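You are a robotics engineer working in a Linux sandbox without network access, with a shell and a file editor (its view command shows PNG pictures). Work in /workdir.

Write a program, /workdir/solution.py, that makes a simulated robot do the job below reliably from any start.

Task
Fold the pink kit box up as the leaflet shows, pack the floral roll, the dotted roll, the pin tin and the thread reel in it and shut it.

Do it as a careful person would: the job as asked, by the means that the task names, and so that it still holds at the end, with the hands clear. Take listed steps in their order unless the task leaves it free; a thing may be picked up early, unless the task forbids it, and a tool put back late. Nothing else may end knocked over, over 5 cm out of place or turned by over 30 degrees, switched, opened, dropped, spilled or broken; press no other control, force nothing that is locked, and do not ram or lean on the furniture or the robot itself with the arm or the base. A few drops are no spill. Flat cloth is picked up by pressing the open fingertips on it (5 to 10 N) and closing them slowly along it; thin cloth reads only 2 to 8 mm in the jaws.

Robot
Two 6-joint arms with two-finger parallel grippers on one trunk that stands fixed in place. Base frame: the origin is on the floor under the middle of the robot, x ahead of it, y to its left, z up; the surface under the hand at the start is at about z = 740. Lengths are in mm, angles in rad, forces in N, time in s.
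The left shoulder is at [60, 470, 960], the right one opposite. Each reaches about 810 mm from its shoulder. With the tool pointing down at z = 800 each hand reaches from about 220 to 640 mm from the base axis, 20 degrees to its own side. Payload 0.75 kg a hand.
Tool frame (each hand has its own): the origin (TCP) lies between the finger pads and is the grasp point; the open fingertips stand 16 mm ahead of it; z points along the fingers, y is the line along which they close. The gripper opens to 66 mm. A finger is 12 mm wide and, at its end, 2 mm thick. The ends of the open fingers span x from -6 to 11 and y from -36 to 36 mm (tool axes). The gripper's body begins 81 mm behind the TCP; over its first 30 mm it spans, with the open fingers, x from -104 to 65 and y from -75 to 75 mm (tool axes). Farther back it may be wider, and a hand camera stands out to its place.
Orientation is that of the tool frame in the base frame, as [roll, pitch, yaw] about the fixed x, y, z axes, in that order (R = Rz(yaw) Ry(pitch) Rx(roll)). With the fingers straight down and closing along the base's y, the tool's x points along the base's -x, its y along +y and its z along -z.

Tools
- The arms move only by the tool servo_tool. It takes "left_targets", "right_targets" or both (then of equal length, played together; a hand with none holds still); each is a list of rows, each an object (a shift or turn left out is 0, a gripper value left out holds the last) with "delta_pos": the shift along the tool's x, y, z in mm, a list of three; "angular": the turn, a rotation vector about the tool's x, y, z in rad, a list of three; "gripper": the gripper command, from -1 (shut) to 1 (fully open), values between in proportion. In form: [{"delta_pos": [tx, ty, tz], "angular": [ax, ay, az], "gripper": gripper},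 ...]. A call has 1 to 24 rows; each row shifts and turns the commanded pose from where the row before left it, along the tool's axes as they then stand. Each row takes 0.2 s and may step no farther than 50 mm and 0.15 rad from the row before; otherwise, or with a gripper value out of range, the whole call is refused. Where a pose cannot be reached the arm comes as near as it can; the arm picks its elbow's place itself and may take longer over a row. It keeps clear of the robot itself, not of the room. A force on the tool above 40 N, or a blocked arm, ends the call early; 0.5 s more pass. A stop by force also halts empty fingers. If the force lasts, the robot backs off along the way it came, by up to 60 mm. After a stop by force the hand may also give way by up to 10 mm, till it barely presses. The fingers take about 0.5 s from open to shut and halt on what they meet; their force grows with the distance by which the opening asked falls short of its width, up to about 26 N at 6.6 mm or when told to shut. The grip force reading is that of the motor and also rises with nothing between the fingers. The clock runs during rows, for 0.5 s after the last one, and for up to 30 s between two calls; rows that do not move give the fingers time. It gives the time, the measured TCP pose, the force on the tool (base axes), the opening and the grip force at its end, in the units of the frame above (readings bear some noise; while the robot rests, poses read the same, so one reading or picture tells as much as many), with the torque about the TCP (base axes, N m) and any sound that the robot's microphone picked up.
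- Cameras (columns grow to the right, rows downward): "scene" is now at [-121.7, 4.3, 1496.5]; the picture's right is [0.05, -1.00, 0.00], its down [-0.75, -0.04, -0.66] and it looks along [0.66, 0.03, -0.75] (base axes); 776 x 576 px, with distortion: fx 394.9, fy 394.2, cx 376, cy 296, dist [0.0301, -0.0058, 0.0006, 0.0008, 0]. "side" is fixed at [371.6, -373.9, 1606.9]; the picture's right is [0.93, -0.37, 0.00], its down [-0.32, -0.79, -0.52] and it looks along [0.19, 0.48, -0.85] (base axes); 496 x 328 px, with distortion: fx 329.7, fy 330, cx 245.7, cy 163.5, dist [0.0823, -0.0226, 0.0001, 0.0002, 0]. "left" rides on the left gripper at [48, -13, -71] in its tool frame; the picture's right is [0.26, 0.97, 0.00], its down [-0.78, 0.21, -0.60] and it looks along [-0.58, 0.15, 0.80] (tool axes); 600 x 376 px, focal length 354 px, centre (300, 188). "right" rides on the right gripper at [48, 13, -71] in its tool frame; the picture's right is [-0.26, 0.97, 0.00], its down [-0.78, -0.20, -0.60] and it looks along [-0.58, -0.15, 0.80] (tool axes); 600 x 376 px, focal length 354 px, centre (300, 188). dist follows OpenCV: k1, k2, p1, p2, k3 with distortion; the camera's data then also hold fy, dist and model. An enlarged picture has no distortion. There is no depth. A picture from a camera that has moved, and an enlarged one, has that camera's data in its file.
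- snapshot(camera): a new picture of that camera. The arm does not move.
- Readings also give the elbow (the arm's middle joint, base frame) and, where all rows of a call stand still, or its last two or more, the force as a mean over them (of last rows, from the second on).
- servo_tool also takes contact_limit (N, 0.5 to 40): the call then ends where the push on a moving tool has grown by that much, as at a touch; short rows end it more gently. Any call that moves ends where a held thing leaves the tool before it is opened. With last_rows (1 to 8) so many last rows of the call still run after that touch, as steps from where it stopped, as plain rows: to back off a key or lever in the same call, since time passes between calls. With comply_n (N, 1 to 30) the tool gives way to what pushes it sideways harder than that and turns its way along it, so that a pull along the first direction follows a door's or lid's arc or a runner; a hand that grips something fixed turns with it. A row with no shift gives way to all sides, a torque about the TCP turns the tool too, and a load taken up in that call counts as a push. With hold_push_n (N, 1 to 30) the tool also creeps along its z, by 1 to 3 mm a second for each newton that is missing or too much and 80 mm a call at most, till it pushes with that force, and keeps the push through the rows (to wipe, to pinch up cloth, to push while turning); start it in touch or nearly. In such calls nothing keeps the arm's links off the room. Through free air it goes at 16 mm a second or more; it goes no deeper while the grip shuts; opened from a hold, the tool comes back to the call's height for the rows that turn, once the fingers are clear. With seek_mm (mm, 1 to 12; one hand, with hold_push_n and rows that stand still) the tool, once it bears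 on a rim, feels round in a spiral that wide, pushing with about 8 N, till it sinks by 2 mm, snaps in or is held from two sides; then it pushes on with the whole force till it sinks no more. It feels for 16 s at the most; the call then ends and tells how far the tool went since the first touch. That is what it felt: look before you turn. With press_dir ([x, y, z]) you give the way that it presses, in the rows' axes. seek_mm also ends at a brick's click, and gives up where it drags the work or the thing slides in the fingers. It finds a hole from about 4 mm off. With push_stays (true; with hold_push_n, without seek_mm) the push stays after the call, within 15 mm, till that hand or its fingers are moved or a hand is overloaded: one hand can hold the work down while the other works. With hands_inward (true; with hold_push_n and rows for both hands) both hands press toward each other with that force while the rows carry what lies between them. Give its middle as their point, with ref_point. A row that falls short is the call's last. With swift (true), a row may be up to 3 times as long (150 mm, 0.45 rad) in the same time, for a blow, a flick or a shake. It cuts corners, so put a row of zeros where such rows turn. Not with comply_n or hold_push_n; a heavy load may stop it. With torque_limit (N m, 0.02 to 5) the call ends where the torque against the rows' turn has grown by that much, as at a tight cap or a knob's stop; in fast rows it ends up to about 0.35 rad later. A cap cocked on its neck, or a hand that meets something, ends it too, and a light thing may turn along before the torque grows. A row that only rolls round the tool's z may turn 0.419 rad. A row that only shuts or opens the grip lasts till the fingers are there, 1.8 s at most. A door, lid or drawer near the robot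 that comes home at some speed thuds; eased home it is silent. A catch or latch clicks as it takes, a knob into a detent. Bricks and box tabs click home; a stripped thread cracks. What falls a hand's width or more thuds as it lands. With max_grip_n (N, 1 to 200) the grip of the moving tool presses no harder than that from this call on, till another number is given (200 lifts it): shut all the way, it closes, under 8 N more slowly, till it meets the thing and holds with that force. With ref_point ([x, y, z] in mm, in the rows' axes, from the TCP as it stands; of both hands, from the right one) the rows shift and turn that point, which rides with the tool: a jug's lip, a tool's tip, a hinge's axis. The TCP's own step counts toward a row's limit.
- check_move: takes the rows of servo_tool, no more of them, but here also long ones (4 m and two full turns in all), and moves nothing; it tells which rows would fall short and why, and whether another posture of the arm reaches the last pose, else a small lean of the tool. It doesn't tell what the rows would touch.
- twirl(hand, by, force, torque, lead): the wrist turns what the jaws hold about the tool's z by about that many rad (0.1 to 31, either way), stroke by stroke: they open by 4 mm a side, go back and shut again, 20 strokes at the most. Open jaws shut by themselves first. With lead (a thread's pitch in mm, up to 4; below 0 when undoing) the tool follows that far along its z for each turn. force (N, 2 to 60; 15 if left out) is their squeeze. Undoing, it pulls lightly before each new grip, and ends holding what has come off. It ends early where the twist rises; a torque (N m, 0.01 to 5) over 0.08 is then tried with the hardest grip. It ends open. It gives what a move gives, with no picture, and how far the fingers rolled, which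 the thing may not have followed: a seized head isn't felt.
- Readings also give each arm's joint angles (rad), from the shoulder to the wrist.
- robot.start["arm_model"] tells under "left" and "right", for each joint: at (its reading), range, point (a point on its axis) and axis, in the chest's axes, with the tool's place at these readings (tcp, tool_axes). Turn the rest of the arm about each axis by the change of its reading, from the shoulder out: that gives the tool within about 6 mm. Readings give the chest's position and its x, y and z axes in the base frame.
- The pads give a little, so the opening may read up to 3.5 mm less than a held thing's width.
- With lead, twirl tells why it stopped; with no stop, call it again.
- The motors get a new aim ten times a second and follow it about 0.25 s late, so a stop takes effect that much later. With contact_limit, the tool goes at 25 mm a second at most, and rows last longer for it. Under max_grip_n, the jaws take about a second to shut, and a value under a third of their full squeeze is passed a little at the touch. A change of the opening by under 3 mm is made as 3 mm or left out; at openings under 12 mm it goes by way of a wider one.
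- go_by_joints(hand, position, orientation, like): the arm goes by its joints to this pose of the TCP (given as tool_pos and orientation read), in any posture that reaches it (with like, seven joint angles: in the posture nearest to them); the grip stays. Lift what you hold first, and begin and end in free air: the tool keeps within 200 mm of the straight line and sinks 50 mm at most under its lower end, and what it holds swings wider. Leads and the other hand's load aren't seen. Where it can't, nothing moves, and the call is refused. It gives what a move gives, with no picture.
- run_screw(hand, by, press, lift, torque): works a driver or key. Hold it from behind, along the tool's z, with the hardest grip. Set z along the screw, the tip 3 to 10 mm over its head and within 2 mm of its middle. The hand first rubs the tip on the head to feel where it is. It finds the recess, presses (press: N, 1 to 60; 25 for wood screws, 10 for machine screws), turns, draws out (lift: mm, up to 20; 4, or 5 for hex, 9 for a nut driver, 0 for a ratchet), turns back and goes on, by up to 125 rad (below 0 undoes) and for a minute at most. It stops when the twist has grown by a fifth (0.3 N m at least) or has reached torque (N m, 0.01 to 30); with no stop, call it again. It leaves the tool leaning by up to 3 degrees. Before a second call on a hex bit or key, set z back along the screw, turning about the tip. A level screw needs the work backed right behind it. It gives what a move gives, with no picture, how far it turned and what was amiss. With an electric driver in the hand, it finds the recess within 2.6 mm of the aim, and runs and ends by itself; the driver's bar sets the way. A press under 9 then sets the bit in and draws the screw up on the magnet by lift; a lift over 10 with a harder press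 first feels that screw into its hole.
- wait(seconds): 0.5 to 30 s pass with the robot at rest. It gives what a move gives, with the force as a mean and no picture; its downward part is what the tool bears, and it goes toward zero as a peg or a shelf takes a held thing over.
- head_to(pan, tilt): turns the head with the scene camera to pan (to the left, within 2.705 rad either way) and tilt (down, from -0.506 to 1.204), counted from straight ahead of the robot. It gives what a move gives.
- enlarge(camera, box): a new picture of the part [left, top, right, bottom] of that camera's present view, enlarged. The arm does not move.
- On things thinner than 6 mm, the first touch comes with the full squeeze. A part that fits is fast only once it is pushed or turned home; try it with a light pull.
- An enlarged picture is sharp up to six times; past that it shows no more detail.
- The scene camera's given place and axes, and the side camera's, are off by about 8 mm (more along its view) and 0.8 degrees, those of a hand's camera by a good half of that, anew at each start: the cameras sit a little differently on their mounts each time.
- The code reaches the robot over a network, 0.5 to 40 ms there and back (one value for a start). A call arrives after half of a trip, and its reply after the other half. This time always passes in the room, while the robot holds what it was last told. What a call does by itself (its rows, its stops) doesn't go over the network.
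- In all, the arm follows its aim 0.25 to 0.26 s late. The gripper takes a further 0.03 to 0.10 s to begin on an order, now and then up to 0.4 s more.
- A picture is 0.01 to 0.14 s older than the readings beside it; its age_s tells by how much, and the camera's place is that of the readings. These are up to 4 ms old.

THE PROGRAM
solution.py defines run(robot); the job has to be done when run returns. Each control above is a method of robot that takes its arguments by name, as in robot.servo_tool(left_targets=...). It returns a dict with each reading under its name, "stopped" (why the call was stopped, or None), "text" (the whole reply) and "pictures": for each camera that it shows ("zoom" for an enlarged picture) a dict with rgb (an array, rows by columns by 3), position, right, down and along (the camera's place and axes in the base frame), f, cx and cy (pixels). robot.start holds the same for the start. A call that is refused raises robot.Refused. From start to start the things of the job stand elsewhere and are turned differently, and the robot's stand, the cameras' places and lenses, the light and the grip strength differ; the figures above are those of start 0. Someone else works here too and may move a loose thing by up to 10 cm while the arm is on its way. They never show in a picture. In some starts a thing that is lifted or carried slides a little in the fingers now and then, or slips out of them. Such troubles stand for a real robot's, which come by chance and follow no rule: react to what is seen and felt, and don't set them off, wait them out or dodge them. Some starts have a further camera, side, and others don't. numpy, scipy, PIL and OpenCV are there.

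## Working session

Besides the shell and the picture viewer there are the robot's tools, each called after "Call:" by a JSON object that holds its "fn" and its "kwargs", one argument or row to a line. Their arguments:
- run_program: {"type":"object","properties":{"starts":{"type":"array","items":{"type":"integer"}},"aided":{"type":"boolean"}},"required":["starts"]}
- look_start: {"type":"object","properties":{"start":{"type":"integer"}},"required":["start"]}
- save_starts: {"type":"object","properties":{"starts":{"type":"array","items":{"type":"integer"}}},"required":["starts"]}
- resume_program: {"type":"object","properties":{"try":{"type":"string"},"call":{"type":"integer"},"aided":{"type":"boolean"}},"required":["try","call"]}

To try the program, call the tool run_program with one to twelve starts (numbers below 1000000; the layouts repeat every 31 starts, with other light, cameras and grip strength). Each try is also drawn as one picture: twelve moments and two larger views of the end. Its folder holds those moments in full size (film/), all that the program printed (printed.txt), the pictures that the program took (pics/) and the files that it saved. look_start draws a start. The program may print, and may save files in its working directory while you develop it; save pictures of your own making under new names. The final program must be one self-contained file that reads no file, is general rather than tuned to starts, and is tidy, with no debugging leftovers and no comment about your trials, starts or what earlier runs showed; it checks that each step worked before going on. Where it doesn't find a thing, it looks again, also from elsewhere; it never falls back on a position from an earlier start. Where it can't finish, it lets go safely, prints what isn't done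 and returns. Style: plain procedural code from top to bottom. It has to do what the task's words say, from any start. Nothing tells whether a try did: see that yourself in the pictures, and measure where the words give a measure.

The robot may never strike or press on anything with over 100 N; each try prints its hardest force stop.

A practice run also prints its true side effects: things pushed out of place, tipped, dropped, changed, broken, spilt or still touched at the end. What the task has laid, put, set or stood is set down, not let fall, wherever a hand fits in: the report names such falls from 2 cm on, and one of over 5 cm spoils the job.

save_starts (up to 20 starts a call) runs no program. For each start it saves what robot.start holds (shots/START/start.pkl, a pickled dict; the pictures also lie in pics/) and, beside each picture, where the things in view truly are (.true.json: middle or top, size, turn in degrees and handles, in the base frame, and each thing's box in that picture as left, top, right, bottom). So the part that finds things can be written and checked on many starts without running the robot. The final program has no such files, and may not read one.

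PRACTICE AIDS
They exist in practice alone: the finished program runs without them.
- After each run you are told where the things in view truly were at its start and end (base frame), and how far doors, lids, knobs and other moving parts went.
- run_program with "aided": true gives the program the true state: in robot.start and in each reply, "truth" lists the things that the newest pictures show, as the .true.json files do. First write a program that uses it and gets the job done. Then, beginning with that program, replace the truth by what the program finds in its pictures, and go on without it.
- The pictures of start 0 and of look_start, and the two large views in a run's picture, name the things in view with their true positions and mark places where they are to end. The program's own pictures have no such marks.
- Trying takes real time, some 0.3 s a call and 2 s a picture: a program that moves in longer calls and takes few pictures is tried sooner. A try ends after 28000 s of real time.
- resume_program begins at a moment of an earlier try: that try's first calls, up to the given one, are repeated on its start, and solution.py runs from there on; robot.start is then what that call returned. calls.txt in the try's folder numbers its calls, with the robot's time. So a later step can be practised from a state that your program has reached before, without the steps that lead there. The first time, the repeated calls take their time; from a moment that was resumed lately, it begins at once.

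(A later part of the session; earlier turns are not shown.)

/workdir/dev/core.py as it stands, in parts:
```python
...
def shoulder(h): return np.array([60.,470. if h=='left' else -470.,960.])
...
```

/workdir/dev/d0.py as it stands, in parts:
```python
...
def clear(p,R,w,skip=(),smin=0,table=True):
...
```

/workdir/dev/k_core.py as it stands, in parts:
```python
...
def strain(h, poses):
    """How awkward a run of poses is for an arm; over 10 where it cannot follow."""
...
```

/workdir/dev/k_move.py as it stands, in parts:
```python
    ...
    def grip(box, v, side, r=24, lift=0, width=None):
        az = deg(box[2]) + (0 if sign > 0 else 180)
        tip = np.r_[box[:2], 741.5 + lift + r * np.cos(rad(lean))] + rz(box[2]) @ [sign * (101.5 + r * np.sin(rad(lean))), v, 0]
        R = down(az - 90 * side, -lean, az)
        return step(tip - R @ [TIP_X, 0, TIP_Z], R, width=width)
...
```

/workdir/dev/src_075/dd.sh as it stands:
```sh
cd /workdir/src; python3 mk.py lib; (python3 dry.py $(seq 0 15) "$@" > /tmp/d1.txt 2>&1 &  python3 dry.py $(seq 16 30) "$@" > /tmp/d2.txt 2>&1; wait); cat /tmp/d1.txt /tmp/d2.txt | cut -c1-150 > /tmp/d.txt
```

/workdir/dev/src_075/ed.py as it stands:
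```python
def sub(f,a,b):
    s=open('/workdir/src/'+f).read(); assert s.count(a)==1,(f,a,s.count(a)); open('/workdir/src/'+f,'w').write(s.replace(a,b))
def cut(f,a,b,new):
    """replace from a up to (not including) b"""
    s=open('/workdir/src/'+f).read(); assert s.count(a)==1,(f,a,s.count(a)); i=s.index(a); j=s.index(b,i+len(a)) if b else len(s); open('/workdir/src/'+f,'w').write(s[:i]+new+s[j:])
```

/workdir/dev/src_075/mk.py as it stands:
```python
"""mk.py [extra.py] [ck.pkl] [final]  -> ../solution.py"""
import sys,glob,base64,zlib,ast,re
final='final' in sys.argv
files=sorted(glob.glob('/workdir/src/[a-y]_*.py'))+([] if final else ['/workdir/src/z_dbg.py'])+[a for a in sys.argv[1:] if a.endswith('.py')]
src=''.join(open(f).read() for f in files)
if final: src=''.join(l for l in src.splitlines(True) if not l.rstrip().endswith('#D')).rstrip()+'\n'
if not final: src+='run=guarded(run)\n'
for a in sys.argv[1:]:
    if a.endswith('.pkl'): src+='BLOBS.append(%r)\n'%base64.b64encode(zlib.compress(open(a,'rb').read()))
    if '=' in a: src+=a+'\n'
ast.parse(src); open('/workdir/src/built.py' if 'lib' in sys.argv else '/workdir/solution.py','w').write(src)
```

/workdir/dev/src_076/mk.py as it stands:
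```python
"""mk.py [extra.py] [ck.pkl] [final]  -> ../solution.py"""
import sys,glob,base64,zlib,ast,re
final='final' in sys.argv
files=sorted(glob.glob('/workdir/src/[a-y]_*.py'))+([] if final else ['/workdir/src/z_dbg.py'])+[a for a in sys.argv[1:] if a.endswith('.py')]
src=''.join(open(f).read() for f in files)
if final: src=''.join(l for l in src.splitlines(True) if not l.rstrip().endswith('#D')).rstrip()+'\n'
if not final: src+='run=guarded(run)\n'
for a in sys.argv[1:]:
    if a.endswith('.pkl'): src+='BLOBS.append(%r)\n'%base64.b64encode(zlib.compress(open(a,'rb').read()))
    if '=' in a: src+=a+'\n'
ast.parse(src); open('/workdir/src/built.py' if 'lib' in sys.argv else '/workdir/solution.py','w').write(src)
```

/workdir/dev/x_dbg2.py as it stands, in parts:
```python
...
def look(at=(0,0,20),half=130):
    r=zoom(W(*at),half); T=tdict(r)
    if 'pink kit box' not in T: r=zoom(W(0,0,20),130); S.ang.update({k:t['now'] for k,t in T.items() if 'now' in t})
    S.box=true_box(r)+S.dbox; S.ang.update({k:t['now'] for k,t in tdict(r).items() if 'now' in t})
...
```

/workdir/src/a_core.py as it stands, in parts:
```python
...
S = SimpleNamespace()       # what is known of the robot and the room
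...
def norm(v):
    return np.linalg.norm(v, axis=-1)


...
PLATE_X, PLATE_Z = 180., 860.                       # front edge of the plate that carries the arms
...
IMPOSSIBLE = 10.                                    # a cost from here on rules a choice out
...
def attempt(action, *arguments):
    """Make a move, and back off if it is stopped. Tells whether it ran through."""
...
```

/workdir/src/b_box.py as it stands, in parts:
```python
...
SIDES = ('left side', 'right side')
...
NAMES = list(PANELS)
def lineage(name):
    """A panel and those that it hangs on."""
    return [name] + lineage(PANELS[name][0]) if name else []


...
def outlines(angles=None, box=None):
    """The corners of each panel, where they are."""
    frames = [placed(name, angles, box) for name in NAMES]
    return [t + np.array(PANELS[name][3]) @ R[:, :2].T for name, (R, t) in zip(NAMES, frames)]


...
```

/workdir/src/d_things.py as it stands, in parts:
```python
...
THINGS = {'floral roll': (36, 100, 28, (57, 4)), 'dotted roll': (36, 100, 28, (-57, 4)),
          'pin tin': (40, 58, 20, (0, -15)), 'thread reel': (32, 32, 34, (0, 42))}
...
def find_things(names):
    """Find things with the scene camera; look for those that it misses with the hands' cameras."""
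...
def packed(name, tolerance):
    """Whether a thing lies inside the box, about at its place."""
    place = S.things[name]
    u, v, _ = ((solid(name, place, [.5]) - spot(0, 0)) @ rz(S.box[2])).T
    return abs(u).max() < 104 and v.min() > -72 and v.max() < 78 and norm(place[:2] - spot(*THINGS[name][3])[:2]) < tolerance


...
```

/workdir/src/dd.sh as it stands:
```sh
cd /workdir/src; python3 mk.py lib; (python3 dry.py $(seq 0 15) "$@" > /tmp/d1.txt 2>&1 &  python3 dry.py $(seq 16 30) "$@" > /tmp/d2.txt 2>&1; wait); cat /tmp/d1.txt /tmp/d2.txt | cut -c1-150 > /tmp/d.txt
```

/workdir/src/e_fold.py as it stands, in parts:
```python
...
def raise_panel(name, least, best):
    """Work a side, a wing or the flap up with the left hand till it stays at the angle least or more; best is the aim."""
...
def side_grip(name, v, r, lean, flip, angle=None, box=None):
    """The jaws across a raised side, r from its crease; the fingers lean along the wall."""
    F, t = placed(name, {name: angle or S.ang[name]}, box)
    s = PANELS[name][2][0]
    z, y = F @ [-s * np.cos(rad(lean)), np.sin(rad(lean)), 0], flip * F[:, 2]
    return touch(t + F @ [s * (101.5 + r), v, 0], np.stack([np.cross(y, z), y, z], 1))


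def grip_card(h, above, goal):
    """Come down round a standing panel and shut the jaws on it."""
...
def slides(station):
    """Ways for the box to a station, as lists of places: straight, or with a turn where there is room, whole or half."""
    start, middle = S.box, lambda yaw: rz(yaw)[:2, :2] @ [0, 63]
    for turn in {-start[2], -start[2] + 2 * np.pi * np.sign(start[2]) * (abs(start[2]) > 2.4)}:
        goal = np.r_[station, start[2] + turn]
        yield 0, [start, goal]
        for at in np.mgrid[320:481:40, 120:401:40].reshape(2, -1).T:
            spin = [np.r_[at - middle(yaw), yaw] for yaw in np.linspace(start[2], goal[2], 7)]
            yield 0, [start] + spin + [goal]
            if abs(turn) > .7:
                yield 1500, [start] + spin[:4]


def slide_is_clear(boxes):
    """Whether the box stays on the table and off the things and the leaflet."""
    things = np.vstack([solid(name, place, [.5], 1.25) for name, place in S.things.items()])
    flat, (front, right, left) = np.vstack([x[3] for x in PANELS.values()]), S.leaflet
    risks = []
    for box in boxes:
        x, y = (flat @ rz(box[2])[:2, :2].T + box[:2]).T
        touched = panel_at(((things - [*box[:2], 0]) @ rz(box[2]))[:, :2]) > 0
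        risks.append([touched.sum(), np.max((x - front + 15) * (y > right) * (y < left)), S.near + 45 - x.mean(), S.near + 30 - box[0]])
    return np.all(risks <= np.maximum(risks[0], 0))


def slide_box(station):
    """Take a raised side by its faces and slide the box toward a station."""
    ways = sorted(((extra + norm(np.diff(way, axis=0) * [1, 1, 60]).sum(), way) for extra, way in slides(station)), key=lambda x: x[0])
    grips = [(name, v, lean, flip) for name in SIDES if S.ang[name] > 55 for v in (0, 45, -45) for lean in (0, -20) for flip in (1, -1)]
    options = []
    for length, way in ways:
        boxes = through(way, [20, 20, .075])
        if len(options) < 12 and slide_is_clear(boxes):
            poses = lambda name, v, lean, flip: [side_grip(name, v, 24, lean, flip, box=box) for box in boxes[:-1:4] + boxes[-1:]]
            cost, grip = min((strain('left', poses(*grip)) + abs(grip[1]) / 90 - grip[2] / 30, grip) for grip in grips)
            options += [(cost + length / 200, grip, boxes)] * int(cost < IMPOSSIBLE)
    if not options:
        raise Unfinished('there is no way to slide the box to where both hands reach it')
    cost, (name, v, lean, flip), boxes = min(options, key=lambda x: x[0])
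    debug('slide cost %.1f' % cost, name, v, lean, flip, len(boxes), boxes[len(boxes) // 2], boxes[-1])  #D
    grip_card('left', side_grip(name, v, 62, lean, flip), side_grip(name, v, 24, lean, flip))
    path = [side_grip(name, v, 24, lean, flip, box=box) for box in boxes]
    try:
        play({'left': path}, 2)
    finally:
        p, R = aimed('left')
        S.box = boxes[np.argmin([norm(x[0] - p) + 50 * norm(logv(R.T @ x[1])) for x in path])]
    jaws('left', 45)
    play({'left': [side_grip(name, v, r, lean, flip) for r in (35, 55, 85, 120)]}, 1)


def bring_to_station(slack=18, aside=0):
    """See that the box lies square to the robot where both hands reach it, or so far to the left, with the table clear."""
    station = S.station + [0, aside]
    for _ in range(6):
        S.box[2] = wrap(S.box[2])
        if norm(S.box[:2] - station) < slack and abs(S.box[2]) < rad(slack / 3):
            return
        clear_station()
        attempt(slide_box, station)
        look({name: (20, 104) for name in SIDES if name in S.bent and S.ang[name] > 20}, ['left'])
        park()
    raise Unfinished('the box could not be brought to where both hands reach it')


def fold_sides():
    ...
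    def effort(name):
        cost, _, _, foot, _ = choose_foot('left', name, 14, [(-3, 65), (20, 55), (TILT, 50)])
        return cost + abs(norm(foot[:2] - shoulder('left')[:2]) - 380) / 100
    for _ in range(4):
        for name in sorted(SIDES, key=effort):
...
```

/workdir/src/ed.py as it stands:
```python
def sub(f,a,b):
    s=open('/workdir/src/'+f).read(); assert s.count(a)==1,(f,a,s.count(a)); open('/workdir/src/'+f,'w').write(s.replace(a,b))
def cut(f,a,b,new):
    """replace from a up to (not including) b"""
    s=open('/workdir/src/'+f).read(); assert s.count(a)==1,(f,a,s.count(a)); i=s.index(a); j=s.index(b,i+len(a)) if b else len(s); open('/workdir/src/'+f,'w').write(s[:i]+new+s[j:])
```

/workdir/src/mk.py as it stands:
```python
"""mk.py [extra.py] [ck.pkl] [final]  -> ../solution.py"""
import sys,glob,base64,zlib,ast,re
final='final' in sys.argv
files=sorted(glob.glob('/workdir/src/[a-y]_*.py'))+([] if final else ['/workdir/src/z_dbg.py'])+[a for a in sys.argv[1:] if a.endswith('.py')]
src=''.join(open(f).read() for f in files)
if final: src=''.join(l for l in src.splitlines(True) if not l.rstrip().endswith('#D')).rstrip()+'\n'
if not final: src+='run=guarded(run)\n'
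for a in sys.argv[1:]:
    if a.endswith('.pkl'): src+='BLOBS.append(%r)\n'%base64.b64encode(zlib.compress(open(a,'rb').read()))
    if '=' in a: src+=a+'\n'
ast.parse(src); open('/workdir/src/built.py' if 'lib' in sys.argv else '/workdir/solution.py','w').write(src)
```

```bash
cd /workdir/src; cp -r /workdir/src /workdir/dev/src_077 2>/dev/null; cat > /tmp/e.py <<'EOF'
from ed import *
sub('e_fold.py', '''def slide_is_clear(boxes):
    """Whether the box stays on the table and off the things and the leaflet."""
''', '''def under_plate(sides, box=None):
    """How far these sides, when raised, would reach under the robot's plate with their ears, and jam there."""
    corners = [x for name, x in zip(NAMES, outlines(dict.fromkeys(sides, 50), box)) if set(sides) & set(lineage(name))]
    return PLATE_X + 8 - np.min(np.vstack(corners)[:, 0])


def slide_is_clear(boxes, sides):
    """Whether the box, with these sides raised, stays on the table and off the things, the leaflet and the robot."""
''')
sub('e_fold.py', '''        risks.append([touched.sum(), np.max((x - front + 15) * (y > right) * (y < left)), S.near + 45 - x.mean(), S.near + 30 - box[0]])
''', '''        risks.append([touched.sum(), np.max((x - front + 15) * (y > right) * (y < left)), under_plate(sides, box),
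                      S.near + 45 - x.mean(), S.near + 30 - box[0]])
''')
sub('e_fold.py', '''def slide_box(station):''', '''def slide_box(station, shunned):''')
sub('e_fold.py', '''    grips = [(name, v, lean, flip) for name in SIDES if S.ang[name] > 55 for v in (0, 45, -45) for lean in (0, -20) for flip in (1, -1)]
    options = []
''', '''    sides, options = [name for name in SIDES if S.ang[name] > 55], []
    grips = [(name, v, lean, flip) for name in sides for v in (0, 45, -45) for lean in (0, -20) for flip in (1, -1)]
    if not sides:
        return raise_panel(max(SIDES, key=S.ang.get), 68, 86)
''')
sub('e_fold.py', '''slide_is_clear(boxes):
            poses''', '''slide_is_clear(boxes, sides):
            poses''')
sub('e_fold.py', '''            cost, grip = min((strain('left', poses(*grip)) + abs(grip[1]) / 90 - grip[2] / 30, grip) for grip in grips)
            options += [(cost + length / 200, grip, boxes)] * int(cost < IMPOSSIBLE)
''', '''            costs = [(strain('left', poses(*grip)) + abs(grip[1]) / 90 - grip[2] / 30, grip) for grip in grips]
            possible = [(cost + length / 200 + shunned.count(grip[0]), grip, boxes) for cost, grip in costs if cost < IMPOSSIBLE]
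            options += sorted(possible, key=lambda x: x[0])[:1]
''')
sub('e_fold.py', '''    grip_card('left', side_grip(name, v, 62, lean, flip), side_grip(name, v, 24, lean, flip))
''', '''    shunned.append(name)
    grip_card('left', side_grip(name, v, 62, lean, flip), side_grip(name, v, 24, lean, flip))
''')
sub('e_fold.py', '''    station = S.station + [0, aside]
''', '''    station, shunned = S.station + [0, aside], []
''')
sub('e_fold.py', '''        attempt(slide_box, station)
''', '''        if attempt(slide_box, station, shunned):
            shunned.clear()
''')
sub('e_fold.py', '''        return cost + abs(norm(foot[:2] - shoulder('left')[:2]) - 380) / 100
''', '''        return cost + abs(norm(foot[:2] - shoulder('left')[:2]) - 380) / 100 + np.clip(under_plate([name]) / 3, 0, 6)
''')
EOF
PYTHONPATH=. python3 /tmp/e.py; sh dd.sh s:2 v:stroke,slide; grep -v -e 'from 31' -e 'from 52' /tmp/d.txt | sed -E 's/ goal 137//; s/stroke //; s/ side from 0//' | tr '\n' '|' | sed 's/=====/\n/g' | tr -s ' ' | cut -c1-260
```

```text
 0 [550. 267.] 4.0| left cost 1.7 at 2| slide cost 1.6 left side 0 0 1 9 [479. 248.5 0. ] [408. 230. 0.]| right cost 1.1 at 0| slide cost 1.4 left side 0 0 1 10 [408. 135.6 0. ] [408. 60. 0.]| done calls 135 t 335 cpu 3|
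 1 [367. 251.] -10.0| right cost 1.2 at 0| slide cost 1.5 right side 0 0 -1 4 [389. 237. -0.1] [400. 230. 0.]| left cost 1.2 at 0| slide cost 1.3 left side 0 0 1 10 [400. 135.6 0. ] [400. 60. 0.]| done calls 137 t 337 cpu 3|
 2 [394. 224.] -71.0| left cost 1.2 at 0| right cost 1.1 at 0| slide cost 3.5 left side 0 0 1 18 [397.2 137.2 -0.6] [400. 60. 0.]| done calls 135 t 334 cpu 5|
 3 [360. 323.] 35.0| right cost 1.0 at 0| left cost 1.1 at 0| slide cost 1.7 left side 0 0 1 15 [380. 191.5 0.3] [400. 60. 0.]| done calls 135 t 325 cpu 4|
 4 [506. 218.] 0.0| left cost 1.2 at 0| slide cost 1.3 left side 0 0 1 7 [453. 224. 0.] [400. 230. 0.]| right cost 1.1 at 0| slide cost 1.3 left side 0 0 1 10 [400. 135.6 0. ] [400. 60. 0.]| done calls 136 t 340 cpu 3|
 5 [313. 300.] -81.0| !! right park strain 10.02 gap 99 lim 0.22 err 0 jump 0.44| right cost 1.1 at 0| slide cost 2.7 right side 0 0 1 20 [358.8 263.2 -0.7] [400. 230. 0.]| left cost 1.2 at 0| slide cost 1.3 left side 0 0 1 10 [400. 135.6 0. ] [400. 60. 0.]| d
 6 [337. 288.] -66.0| right cost 1.2 at 0| slide cost 2.5 right side 0 0 -1 17 [368.5 259. -0.6] [400. 230. 0.]| left cost 1.2 at 0| slide cost 1.3 left side 0 0 1 10 [400. 135.6 0. ] [400. 60. 0.]| done calls 145 t 362 cpu 5|
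 7 [537. 308.] -23.0| left cost 1.5 at 0| slide cost 2.5 left side 0 0 1 8 [463.3 263.4 -0.2] [408. 230. 0.]| right cost 1.1 at 0| slide cost 1.4 left side 0 0 1 10 [408. 135.6 0. ] [408. 60. 0.]| done calls 153 t 379 cpu 4|
 8 [320. 413.] 18.0| right cost 1.4 at 0| slide cost 2.3 right side 0 0 -1 11 [360. 321.5 0.2] [400. 230. 0.]| left cost 1.2 at 0| slide cost 1.3 left side 0 0 1 10 [400. 135.6 0. ] [400. 60. 0.]| done calls 152 t 372 cpu 4|
 9 [508. 176.] 8.0| left cost 1.3 at 1| slide cost 1.1 left side 0 0 1 7 [454. 203. 0.1] [400. 230. 0.]| right cost 1.1 at 0| slide cost 1.3 left side 0 0 1 10 [400. 135.6 0. ] [400. 60. 0.]| done calls 127 t 314 cpu 2|
 10 [435. 302.] -14.0| left cost 1.5 at 0| slide cost 1.6 left side 0 0 1 5 [417.5 266. -0.1] [400. 230. 0.]| right cost 1.1 at 0| slide cost 1.3 left side 0 0 1 10 [400. 135.6 0. ] [400. 60. 0.]| done calls 146 t 364 cpu 4|
 11 [376. 364.] -57.00000000000001| right cost 1.1 at 0| left cost 1.3 at 0| slide cost 4.4 left side 0 0 -1 17 [388. 212. -0.5] [400. 60. 0.]| done calls 136 t 333 cpu 5|
 12 [446. 244.] 41.0| left cost 0.8 at 0| right cost 0.6 at 0| slide cost 1.3 left side 0 0 1 11 [423. 152. 0.4] [400. 60. 0.]| done calls 118 t 282 cpu 2|
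 13 [369. 365.] 26.0| right cost 1.1 at 0| left cost 1.2 at 0| !! left raise_panel/stroke/grazing_tilt strain 10.02 gap 460 lim 0.61 err 0 jump 0.33| slide cost 1.9 left side 0 0 1 17 [384.5 212.5 0.2] [400. 60. 0.]| done calls 135 t 327 cpu 5|
 14 [453. 217.] 26.0| left cost 0.9 at 0| right cost 0.8 at 0| slide cost 1.2 left side 0 0 1 9 [426.5 138.5 0.2] [400. 60. 0.]| done calls 118 t 283 cpu 2|
 15 [334. 178.] 23.0| right cost 0.7 at 0| slide cost 1.6 right side 0 0 -1 7 [367. 204. 0.2] [400. 230. 0.]| left cost 1.2 at 0| slide cost 1.3 left side 0 0 1 10 [400. 135.6 0. ] [400. 60. 0.]| done calls 134 t 327 cpu 3|
 16 [422. 283.] 45.0| left cost 0.9 at 0| right cost 0.7 at 0| slide cost 1.5 left side 0 0 1 13 [411. 171.5 0.4] [400. 60. 0.]| done calls 142 t 341 cpu 5|
 17 [339. 295.] -19.0| right cost 1.6 at 1| !! left raise_panel/stroke/step_off strain 1.30 gap 381 lim 0.49 err 0 jump 0.89| !! left raise_panel/stroke/step_off strain 1.32 gap 383 lim 0.47 err 0 jump 0.90| !! left raise_panel/stroke/step_off strain 1.37 gap 
 18 [384. 213.] 9.0| left cost 1.1 at 0| !! left raise_panel/stroke/grazing_tilt strain 10.02 gap 343 lim 0.81 err 0 jump 0.22| right cost 0.9 at 0| slide cost 1.1 left side 0 0 1 9 [392. 136.5 0.1] [400. 60. 0.]| done calls 135 t 324 cpu 4|
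 19 [421. 248.] 176.0| right cost 1.3 at 0| left cost 1.2 at 0| slide cost 4.1 left side 0 0 1 52 [460.3 229.1 1.4] [400. 60. 0.]| done calls 129 t 321 cpu 5|
 20 [461. 159.] 21.0| left cost 0.8 at 0| right cost 1.2 at -2| slide cost 0.9 left side 0 0 1 6 [424.4 99.6 0.1] [400. 60. 0.]| done calls 126 t 302 cpu 2|
 21 [330. 330.] -93.0| right cost 1.1 at 0| left cost 1.1 at 0| GAVE UP there is no way to slide the box to where both hands reach it|
 22 [385. 256.] -42.0| left cost 1.5 at 0| slide cost 2.2 left side 0 0 1 11 [392.5 243. -0.4] [400. 230. 0.]| right cost 1.1 at 0| slide cost 1.3 left side 0 0 1 10 [400. 135.6 0. ] [400. 60. 0.]| done calls 143 t 354 cpu 5|
 23 [433. 218.] -5.0| left cost 1.2 at 0| right cost 1.4 at -1| slide cost 1.5 left side 0 0 1 9 [416.5 139. -0. ] [400. 60. 0.]| done calls 127 t 309 cpu 3|
 24 [453. 213.] 21.0| left cost 0.9 at 0| right cost 0.8 at 0| slide cost 1.1 left side 0 0 1 9 [426.5 136.5 0.2] [400. 60. 0.]| done calls 126 t 303 cpu 3|
 25 [401. 349.] 39.0| right cost 0.9 at 0| left cost 1.1 at 0| slide cost 1.8 left side 0 0 1 16 [400.5 194.9 0.3] [400. 60. 0.]| done calls 136 t 329 cpu 4|
 26 [449. 350.] -1.0| left cost 1.4 at 0| slide cost 1.6 left side 0 0 1 8 [421. 281.4 -0. ] [400. 230. 0.]| right cost 1.1 at 0| slide cost 1.3 left side 0 0 1 10 [400. 135.6 0. ] [400. 60. 0.]| done calls 151 t 376 cpu 5|
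 27 [315. 170.] -102.0| left cost 1.1 at 0| GAVE UP there is no way to slide the box to where both hands reach it|
 28 [407. 340.] -93.0| right cost 0.8 at 0| left cost 1.0 at 0| slide cost 4.6 left side 0 0 -1 36 [397.6 194. -0.7] [400. 60. 0.]| done calls 144 t 346 cpu 6|
 29 [396. 364.] -167.0| left cost 1.2 at 0| right cost 1.3 at 0| slide cost 3.7 left side 0 0 1 46 [398. 208.6 -4.6] [400. 60. -6.3]| done calls 138 t 342 cpu 7|
 30 [303. 237.] -108.0| left cost 1.1 at 0| GAVE UP there is no way to slide the box to where both hands reach it|
```

```bash
cd /workdir/src; cat > /tmp/e.py <<'EOF'
from ed import *
sub('e_fold.py', '''def under_plate(sides, box=None):
    """How far these sides, when raised, would reach under the robot's plate with their ears, and jam there."""
    corners = [x for name, x in zip(NAMES, outlines(dict.fromkeys(sides, 50), box)) if set(sides) & set(lineage(name))]
''', '''def under_plate(sides, angle, box=None):
    """How far these sides, raised to an angle, would reach under the robot's plate with their ears, and jam there."""
    corners = [x for name, x in zip(NAMES, outlines(dict.fromkeys(sides, angle), box)) if set(sides) & set(lineage(name))]
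''')
sub('e_fold.py', '''def slide_is_clear(boxes, sides):
    """Whether the box, with these sides raised, stays on the table and off the things, the leaflet and the robot."""
''', '''def slide_is_clear(boxes):
    """Whether the box stays on the table and off the things and the leaflet."""
''')
sub('e_fold.py', '''        risks.append([touched.sum(), np.max((x - front + 15) * (y > right) * (y < left)), under_plate(sides, box),
                      S.near + 45 - x.mean(), S.near + 30 - box[0]])
''', '''        risks.append([touched.sum(), np.max((x - front + 15) * (y > right) * (y < left)), S.near + 45 - x.mean(), S.near + 30 - box[0]])
''')
sub('e_fold.py', '''slide_is_clear(boxes, sides):
''', '''slide_is_clear(boxes):
            length += 40 * max(0, *(under_plate(sides, 80, box) for box in boxes[len(boxes) // 6::2]))
''')
sub('e_fold.py', '''under_plate([name]) / 3''', '''under_plate([name], 50) / 3''')
sub('e_fold.py', '''        yield 0, [start, goal]
''', '''        yield 0, [start, goal]
        for out in (25, 50, 75):
            yield 0, [start, start + [out, 0, 0], goal]
''')
sub('e_fold.py', '''    """Ways for the box to a station, as lists of places: straight, or with a turn where there is room, whole or half."""''',
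 '''    """Ways for the box to a station, as lists of places: straight, first away from the robot, or turning where there is room."""''')
EOF
PYTHONPATH=. python3 /tmp/e.py; python3 mk.py lib; (python3 dry.py 5 6 8 17 15 s:2 v:stroke,slide > /tmp/d1.txt 2>&1 & python3 dry.py 21 27 30 11 28 s:2 v:stroke,slide > /tmp/d2.txt 2>&1; wait); cat /tmp/d1.txt /tmp/d2.txt | grep -v -e 'from 31' -e 'from 52' -e 'step_off strain 1' | sed -E 's/ goal 137//; s/stroke //; s/ side from 0//' | tr '\n' '|' | sed 's/=====/\n/g' | tr -s ' ' | cut -c1-300
```

```text
 5 [313. 300.] -81.0| !! right park strain 10.02 gap 99 lim 0.22 err 0 jump 0.44| right cost 1.1 at 0| slide cost 2.7 right side 0 0 1 20 [358.8 263.2 -0.7] [400. 230. 0.]| left cost 1.2 at 0| slide cost 1.3 left side 0 0 1 10 [400. 135.6 0. ] [400. 60. 0.]| done calls 144 t 357 cpu 5|
 6 [337. 288.] -66.0| right cost 1.2 at 0| slide cost 2.5 right side 0 0 -1 17 [368.5 259. -0.6] [400. 230. 0.]| left cost 1.2 at 0| slide cost 1.3 left side 0 0 1 10 [400. 135.6 0. ] [400. 60. 0.]| done calls 145 t 362 cpu 5|
 8 [320. 413.] 18.0| right cost 1.4 at 0| slide cost 2.3 right side 0 0 -1 11 [360. 321.5 0.2] [400. 230. 0.]| left cost 1.2 at 0| slide cost 1.3 left side 0 0 1 10 [400. 135.6 0. ] [400. 60. 0.]| done calls 152 t 372 cpu 4|
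 17 [339. 295.] -19.0| right cost 1.6 at 1| slide cost 1.9 right side 0 0 -1 6 [375.6 256. -0.1] [400. 230. 0.]| left cost 1.2 at 0| slide cost 1.3 left side 0 0 1 10 [400. 135.6 0. ] [400. 60. 0.]| done calls 146 t 366 cpu 4|
 15 [334. 178.] 23.0| right cost 0.7 at 0| slide cost 1.6 right side 0 0 -1 7 [367. 204. 0.2] [400. 230. 0.]| left cost 1.2 at 0| slide cost 1.3 left side 0 0 1 10 [400. 135.6 0. ] [400. 60. 0.]| done calls 134 t 327 cpu 3|
 21 [330. 330.] -93.0| right cost 1.1 at 0| left cost 1.1 at 0| slide cost 4.7 left side 0 0 -1 23 [365. 195. -0.8] [400. 60. 0.]| done calls 136 t 326 cpu 4|
 27 [315. 170.] -102.0| left cost 1.1 at 0| slide cost 4.7 left side 0 -20 -1 25 [357.5 200. -0.9] [400. 230. 0.]| right cost 1.1 at 0| slide cost 1.3 left side 0 0 1 10 [400. 135.6 0. ] [400. 60. 0.]| done calls 136 t 332 cpu 3|
 30 [303. 237.] -108.0| left cost 1.1 at 0| slide cost 3.2 left side 0 -20 -1 29 [361.2 233.8 -1. ] [400. 230. 0.]| right cost 1.1 at 0| slide cost 1.3 left side 0 0 1 10 [400. 135.6 0. ] [400. 60. 0.]| done calls 144 t 349 cpu 5|
 11 [376. 364.] -57.00000000000001| right cost 1.1 at 0| left cost 1.3 at 0| slide cost 4.4 left side 0 0 -1 17 [388. 212. -0.5] [400. 60. 0.]| done calls 136 t 333 cpu 5|
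 28 [407. 340.] -93.0| right cost 0.8 at 0| left cost 1.0 at 0| slide cost 4.6 left side 0 0 -1 36 [397.6 194. -0.7] [400. 60. 0.]| done calls 144 t 346 cpu 5|
```

```bash
cd /workdir/src; python3 mk.py; sed -n '/^def grasp\|^def take/,$p' d_things.py | head -190; grep -n "^def " d_things.py | head -12
```

```text
def grasp(place, az, lean, rise=0.):
    """The jaws across a thing that lies along the azimuth az. lean is how far the fingers point that way, and to its left."""
    return touch(np.r_[place[:2], TABLE + 11 + rise], rotv(rad(lean[1]) * heading(az)) @ down(az, lean[0], az))


def drawn_back(goal, distance=55):
    return goal[0] - distance * goal[1][:, 2], goal[1]


def obstacles(name):
    """Points on the tops of the other things and on the standing parts of the box."""
    rim = rim_now([placed(x) for x in NAMES])[0]
    tops = [solid(x, S.things[x], [.6, .98], scale) for x in S.things if x != name for scale in (1, .5)]
    return np.vstack(tops + [rim[rim[:, 2] > TABLE + 8]])


def intrusion(goal, width, points):
    """How deep points reach into the hand, or into 3 mm round it."""
    x, y, z = ((points - goal[0]) @ goal[1] - TIP).T
    y, back = abs(y), -z
    finger = np.min([5 + .34 * back - abs(x), y - width / 2 + 3, width / 2 + 2.5 + .42 * back - y, back], 0)
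    rail, camera = np.min([back - 88, 18 - abs(x), 76 - y], 0), np.min([back - 87 + np.minimum(x, 0) * .3, 62 - x, x + 105, 24 - y], 0)
    return max(0, np.max([finger, rail, camera]) + 3)


def picks(h, name, place, points, leans=LEANS):
    """The best way to take a thing for each lean: cost and azimuth."""
    width, length = THINGS[name][:2]
    ways = {}
    for lean in leans:
        for az in (place[2], place[2] + 180) if width < length else () if lean[1] else range(0, 360, 30):
            goal = grasp(place, az, lean)
            cost = strain(h, [goal, drawn_back(goal), raised(goal, 60)]) + lean[0] / 25 + abs(lean[1]) / 2.5
            if cost < IMPOSSIBLE:
                cost += min(6, intrusion(goal, width + 20, points) / 2) + 4 * (intrusion(goal, 150, points) > 8)
                ways[lean] = min(ways.get(lean, (np.inf, 0)), (min(cost, IMPOSSIBLE - 1), az))
    return ways


def in_the_way(name, place, margin=0):
    """Whether a thing lies where the box and the hands need the table."""
    u, v, _ = (solid(name, place, [.5]) - [S.station[0], S.station[1], 0]).T
    return bool(np.any((v > -188 - margin) | (abs(u) < 50 + margin) & (v > -250 - margin)))


def plan_aside(name):
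    """The best move of a thing to a free place out of the way, or failing that, to one that the right hand can reach."""
    place, points, plans = S.things[name], obstacles(name), []
    others = np.vstack([solid(x, S.things[x], [.5], scale) for x in S.things if x != name for scale in (1, .5)])
    spots = []
    for goal in np.mgrid[270:600:20, -420:60:20, 0:91:90].reshape(3, -1).T.astype(float):
        ring = solid(name, goal, [.5])
        if ring[:, 0].min() < S.near + 12 or ring[:, 1].min() < S.right + 15 or ring[:, 0].max() > S.leaflet[0] - 40:
            continue
        room = norm(ring[::2, None] - others).min()
        on_box = panel_at(((solid(name, goal, [.5], 1.3) - spot(0, 0)) @ rz(S.box[2]))[:, :2]).any()
        if room > 14 and not on_box:
            cost = max(0, 35 - room) / 8 + norm(goal[:2] - place[:2]) / 200 + (goal[2] == 0) + max(0, goal[0] - 500) / 100
            spots.append((cost + 8 * in_the_way(name, goal, 12), goal))
    spots.sort(key=lambda x: x[0])
    for h in ('right', 'left'):
        for lean, (cost, az) in sorted(picks(h, name, place, points).items(), key=lambda x: x[1])[:3]:
            for extra, goal in spots if h == 'left' else [x for x in spots if not in_the_way(name, x[1], 12)]:
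                goal = goal * [1, 1, -SIGN[h]]
                put = grasp(goal, goal[2], lean)
                awkward = strain(h, [put, raised(put, 60)])
                if awkward < IMPOSSIBLE and strain('right', [grasp(goal, abs(goal[2]), (30, 0))]) < IMPOSSIBLE:
                    plans.append((cost + extra + awkward + intrusion(put, 50, points) + 2 * (h == 'left'), h, az, lean, goal, 0))
                    break
        if plans:
            break
    return min(plans, key=lambda x: x[0], default=None)


def plan_into_box(name):
    """The best move of a thing straight to its place in the box."""
    goal, points, plans = np.r_[spot(*THINGS[name][3])[:2], deg(S.box[2]) + 90], obstacles(name), []
    for lean, (cost, az) in picks('right', name, S.things[name], points, [(lean, 0) for lean in range(10, 41, 5)]).items():
        put = grasp(goal, goal[2], lean, CARD)
        awkward = strain('right', [put, raised(put, 70)])
        if awkward < IMPOSSIBLE:
            plans.append((cost + awkward + intrusion(put, THINGS[name][0] + 8, points) / 2, 'right', az, lean, goal, CARD))
    return min(plans, key=lambda x: x[0], default=None)


def take(h, name, az, lean):
    """Check from close by that a thing is still where it was seen, and grip it."""
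    place, width = S.things[name], THINGS[name][0]
    goal, body = grasp(place, az, lean), solid(name, place)
    lookouts = [(goal[0] + shift, goal[1]) for shift in ([0, 0, 100], [45, 0, 100], [0, -60, 100], [0, 60, 100], [0, -110, 130], [0, 110, 130])]
    covered = lambda x: hidden(eye(S.scene)[0], body, balls(h, ik(h, *x), 60)).mean() + (strain(h, [x]) >= IMPOSSIBLE)
    travel(h, min(lookouts, key=covered), width=min(64, width + 22))
    now = find_in(scene_view(body, 70), name)
    if now is None:
        now = find_in(hand_view(h), name)
    turn = 0 if now is None or name == 'thread reel' else (now[2] - place[2] + 90) % 180 - 90
    if now is None or norm(now[:2] - place[:2]) > 15 or abs(turn) > 15:
        raise Stopped('the %s has moved' % name)
    goal = grasp(now, az + turn, lean)
    play({h: line(aimed(h), drawn_back(goal)) + line(drawn_back(goal), goal, 16)}, 1)
    if pose(h)[0][2] - goal[0][2] > 9:
        raise Stopped('something is under the fingers')
    trim(h)
    jaws(h, 0, 6, max_grip_n=13)
    debug('   grip %.1f' % opening(h))  #D
    if abs(opening(h) - width + 1) > 6:
        raise Stopped('the %s is not between the fingers' % name)


def shift(name, plan):
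    """Take a thing, carry it low, and set it down."""
    _, h, az, lean, goal, floor = plan
    debug('shift', name, h, 'cost %.1f az %.0f lean %s to' % (plan[0], az, lean), goal)  #D
    park(other(h))
    take(h, name, az, lean)
    width, put = opening(h), grasp(goal, goal[2], lean, floor)
    walled = floor or any(panel_at(((np.linspace(aimed(h)[0], put[0], 12) - spot(0, 0)) @ rz(S.box[2]))[:, :2]))
    S.carrying = True
    for _ in range(3):
        try:
            travel(h, raised(put, 12), put[0][2] - TABLE + (64 if walled else 48), still=1)
            trim(h)
            go(h, put, 5, 1)
            break
        except Stopped:
            if opening(h) < width - 8:
                raise
    S.carrying = False
    S.things[name] = goal
    debug('   let go at %.1f' % opening(h), pose(h)[0] - aimed(h)[0])  #D
    jaws(h, width + 9, 3, max_grip_n=200)
    go(h, raised(put, 75), 15)


def clear_station():
    """Move the things out of the way of the box and the hands."""
    for _ in range(16):
        find_things(list(THINGS))
        names = [name for name in THINGS if in_the_way(name, S.things[name])]
        if not names:
            return park()
        plans = [(plan, name) for name in names for plan in [plan_aside(name)] if plan]
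        if plans:
            plan, name = min(plans, key=lambda x: x[0][0])
            attempt(shift, name, plan)
        park()
    raise Unfinished('the things could not be moved out of the way')


def packed(name, tolerance):
    """Whether a thing lies inside the box, about at its place."""
    place = S.things[name]
    u, v, _ = ((solid(name, place, [.5]) - spot(0, 0)) @ rz(S.box[2])).T
    return abs(u).max() < 104 and v.min() > -72 and v.max() < 78 and norm(place[:2] - spot(*THINGS[name][3])[:2]) < tolerance


def pack():
    """Put the things in the box, one by one, and see that each has arrived."""
    look()
    for name in THINGS:
        for tries in range(8):
            find_things([name])
            if packed(name, 15 if tries < 4 else 200):
                break
            plan = plan_into_box(name) or plan_aside(name)
            if plan:
                attempt(shift, name, plan)
                park(plan[1])
                look()
        else:
            raise Unfinished('the %s could not be put in the box' % name)


9:def solid(name, place, levels=(.02, .2, .5, .8, .98), scale=1.):
21:def thing_colours(name, view):
32:def on_workplace(points):
38:def find_in(view, name):
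70:def find_things(names):
94:def grasp(place, az, lean, rise=0.):
99:def drawn_back(goal, distance=55):
103:def obstacles(name):
110:def intrusion(goal, width, points):
119:def picks(h, name, place, points, leans=LEANS):
133:def in_the_way(name, place, margin=0):
139:def plan_aside(name):
```

```bash
cd /workdir/src; cat > /tmp/e.py <<'EOF'
from ed import *
sub('d_things.py', '''    """Put the things in the box, one by one, and see that each has arrived."""
    look()
    for name in THINGS:
        for tries in range(8):
            find_things([name])
            if packed(name, 15 if tries < 4 else 200):
''', '''    """Put the things in the box, one by one. See that each has arrived, and at the end that all are still inside."""
    look()
    for k, name in enumerate(list(THINGS) * 2):
        for tries in range(8):
            find_things([name])
            if packed(name, 15 if tries < 4 and k < len(THINGS) else np.inf):
''')
EOF
PYTHONPATH=. python3 /tmp/e.py; python3 mk.py; cd ../runs; grep -H "FAILED shift" 07[4-7]_*/log.txt | cut -c1-150; grep -H "HEARD" 07[4-7]_*/log.txt | grep -v "click, click$" | cut -c1-120 | head
```

```text
074_start2/log.txt:FAILED shift something is under the fingers
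074_start23/log.txt:FAILED shift the dotted roll is not between the fingers
074_start27/log.txt:FAILED shift the floral roll is not between the fingers
075_start40/log.txt:FAILED shift the floral roll is not between the fingers
075_start47/log.txt:FAILED shift the floral roll is not between the fingers
077_start55/log.txt:FAILED shift stopped in row 5 (right hand): the held thing left the tool; the commanded pose is now the measured one
077_start55/log.txt:FAILED shift the pin tin is not between the fingers
077_start59/log.txt:FAILED shift the thread reel is not between the fingers
```

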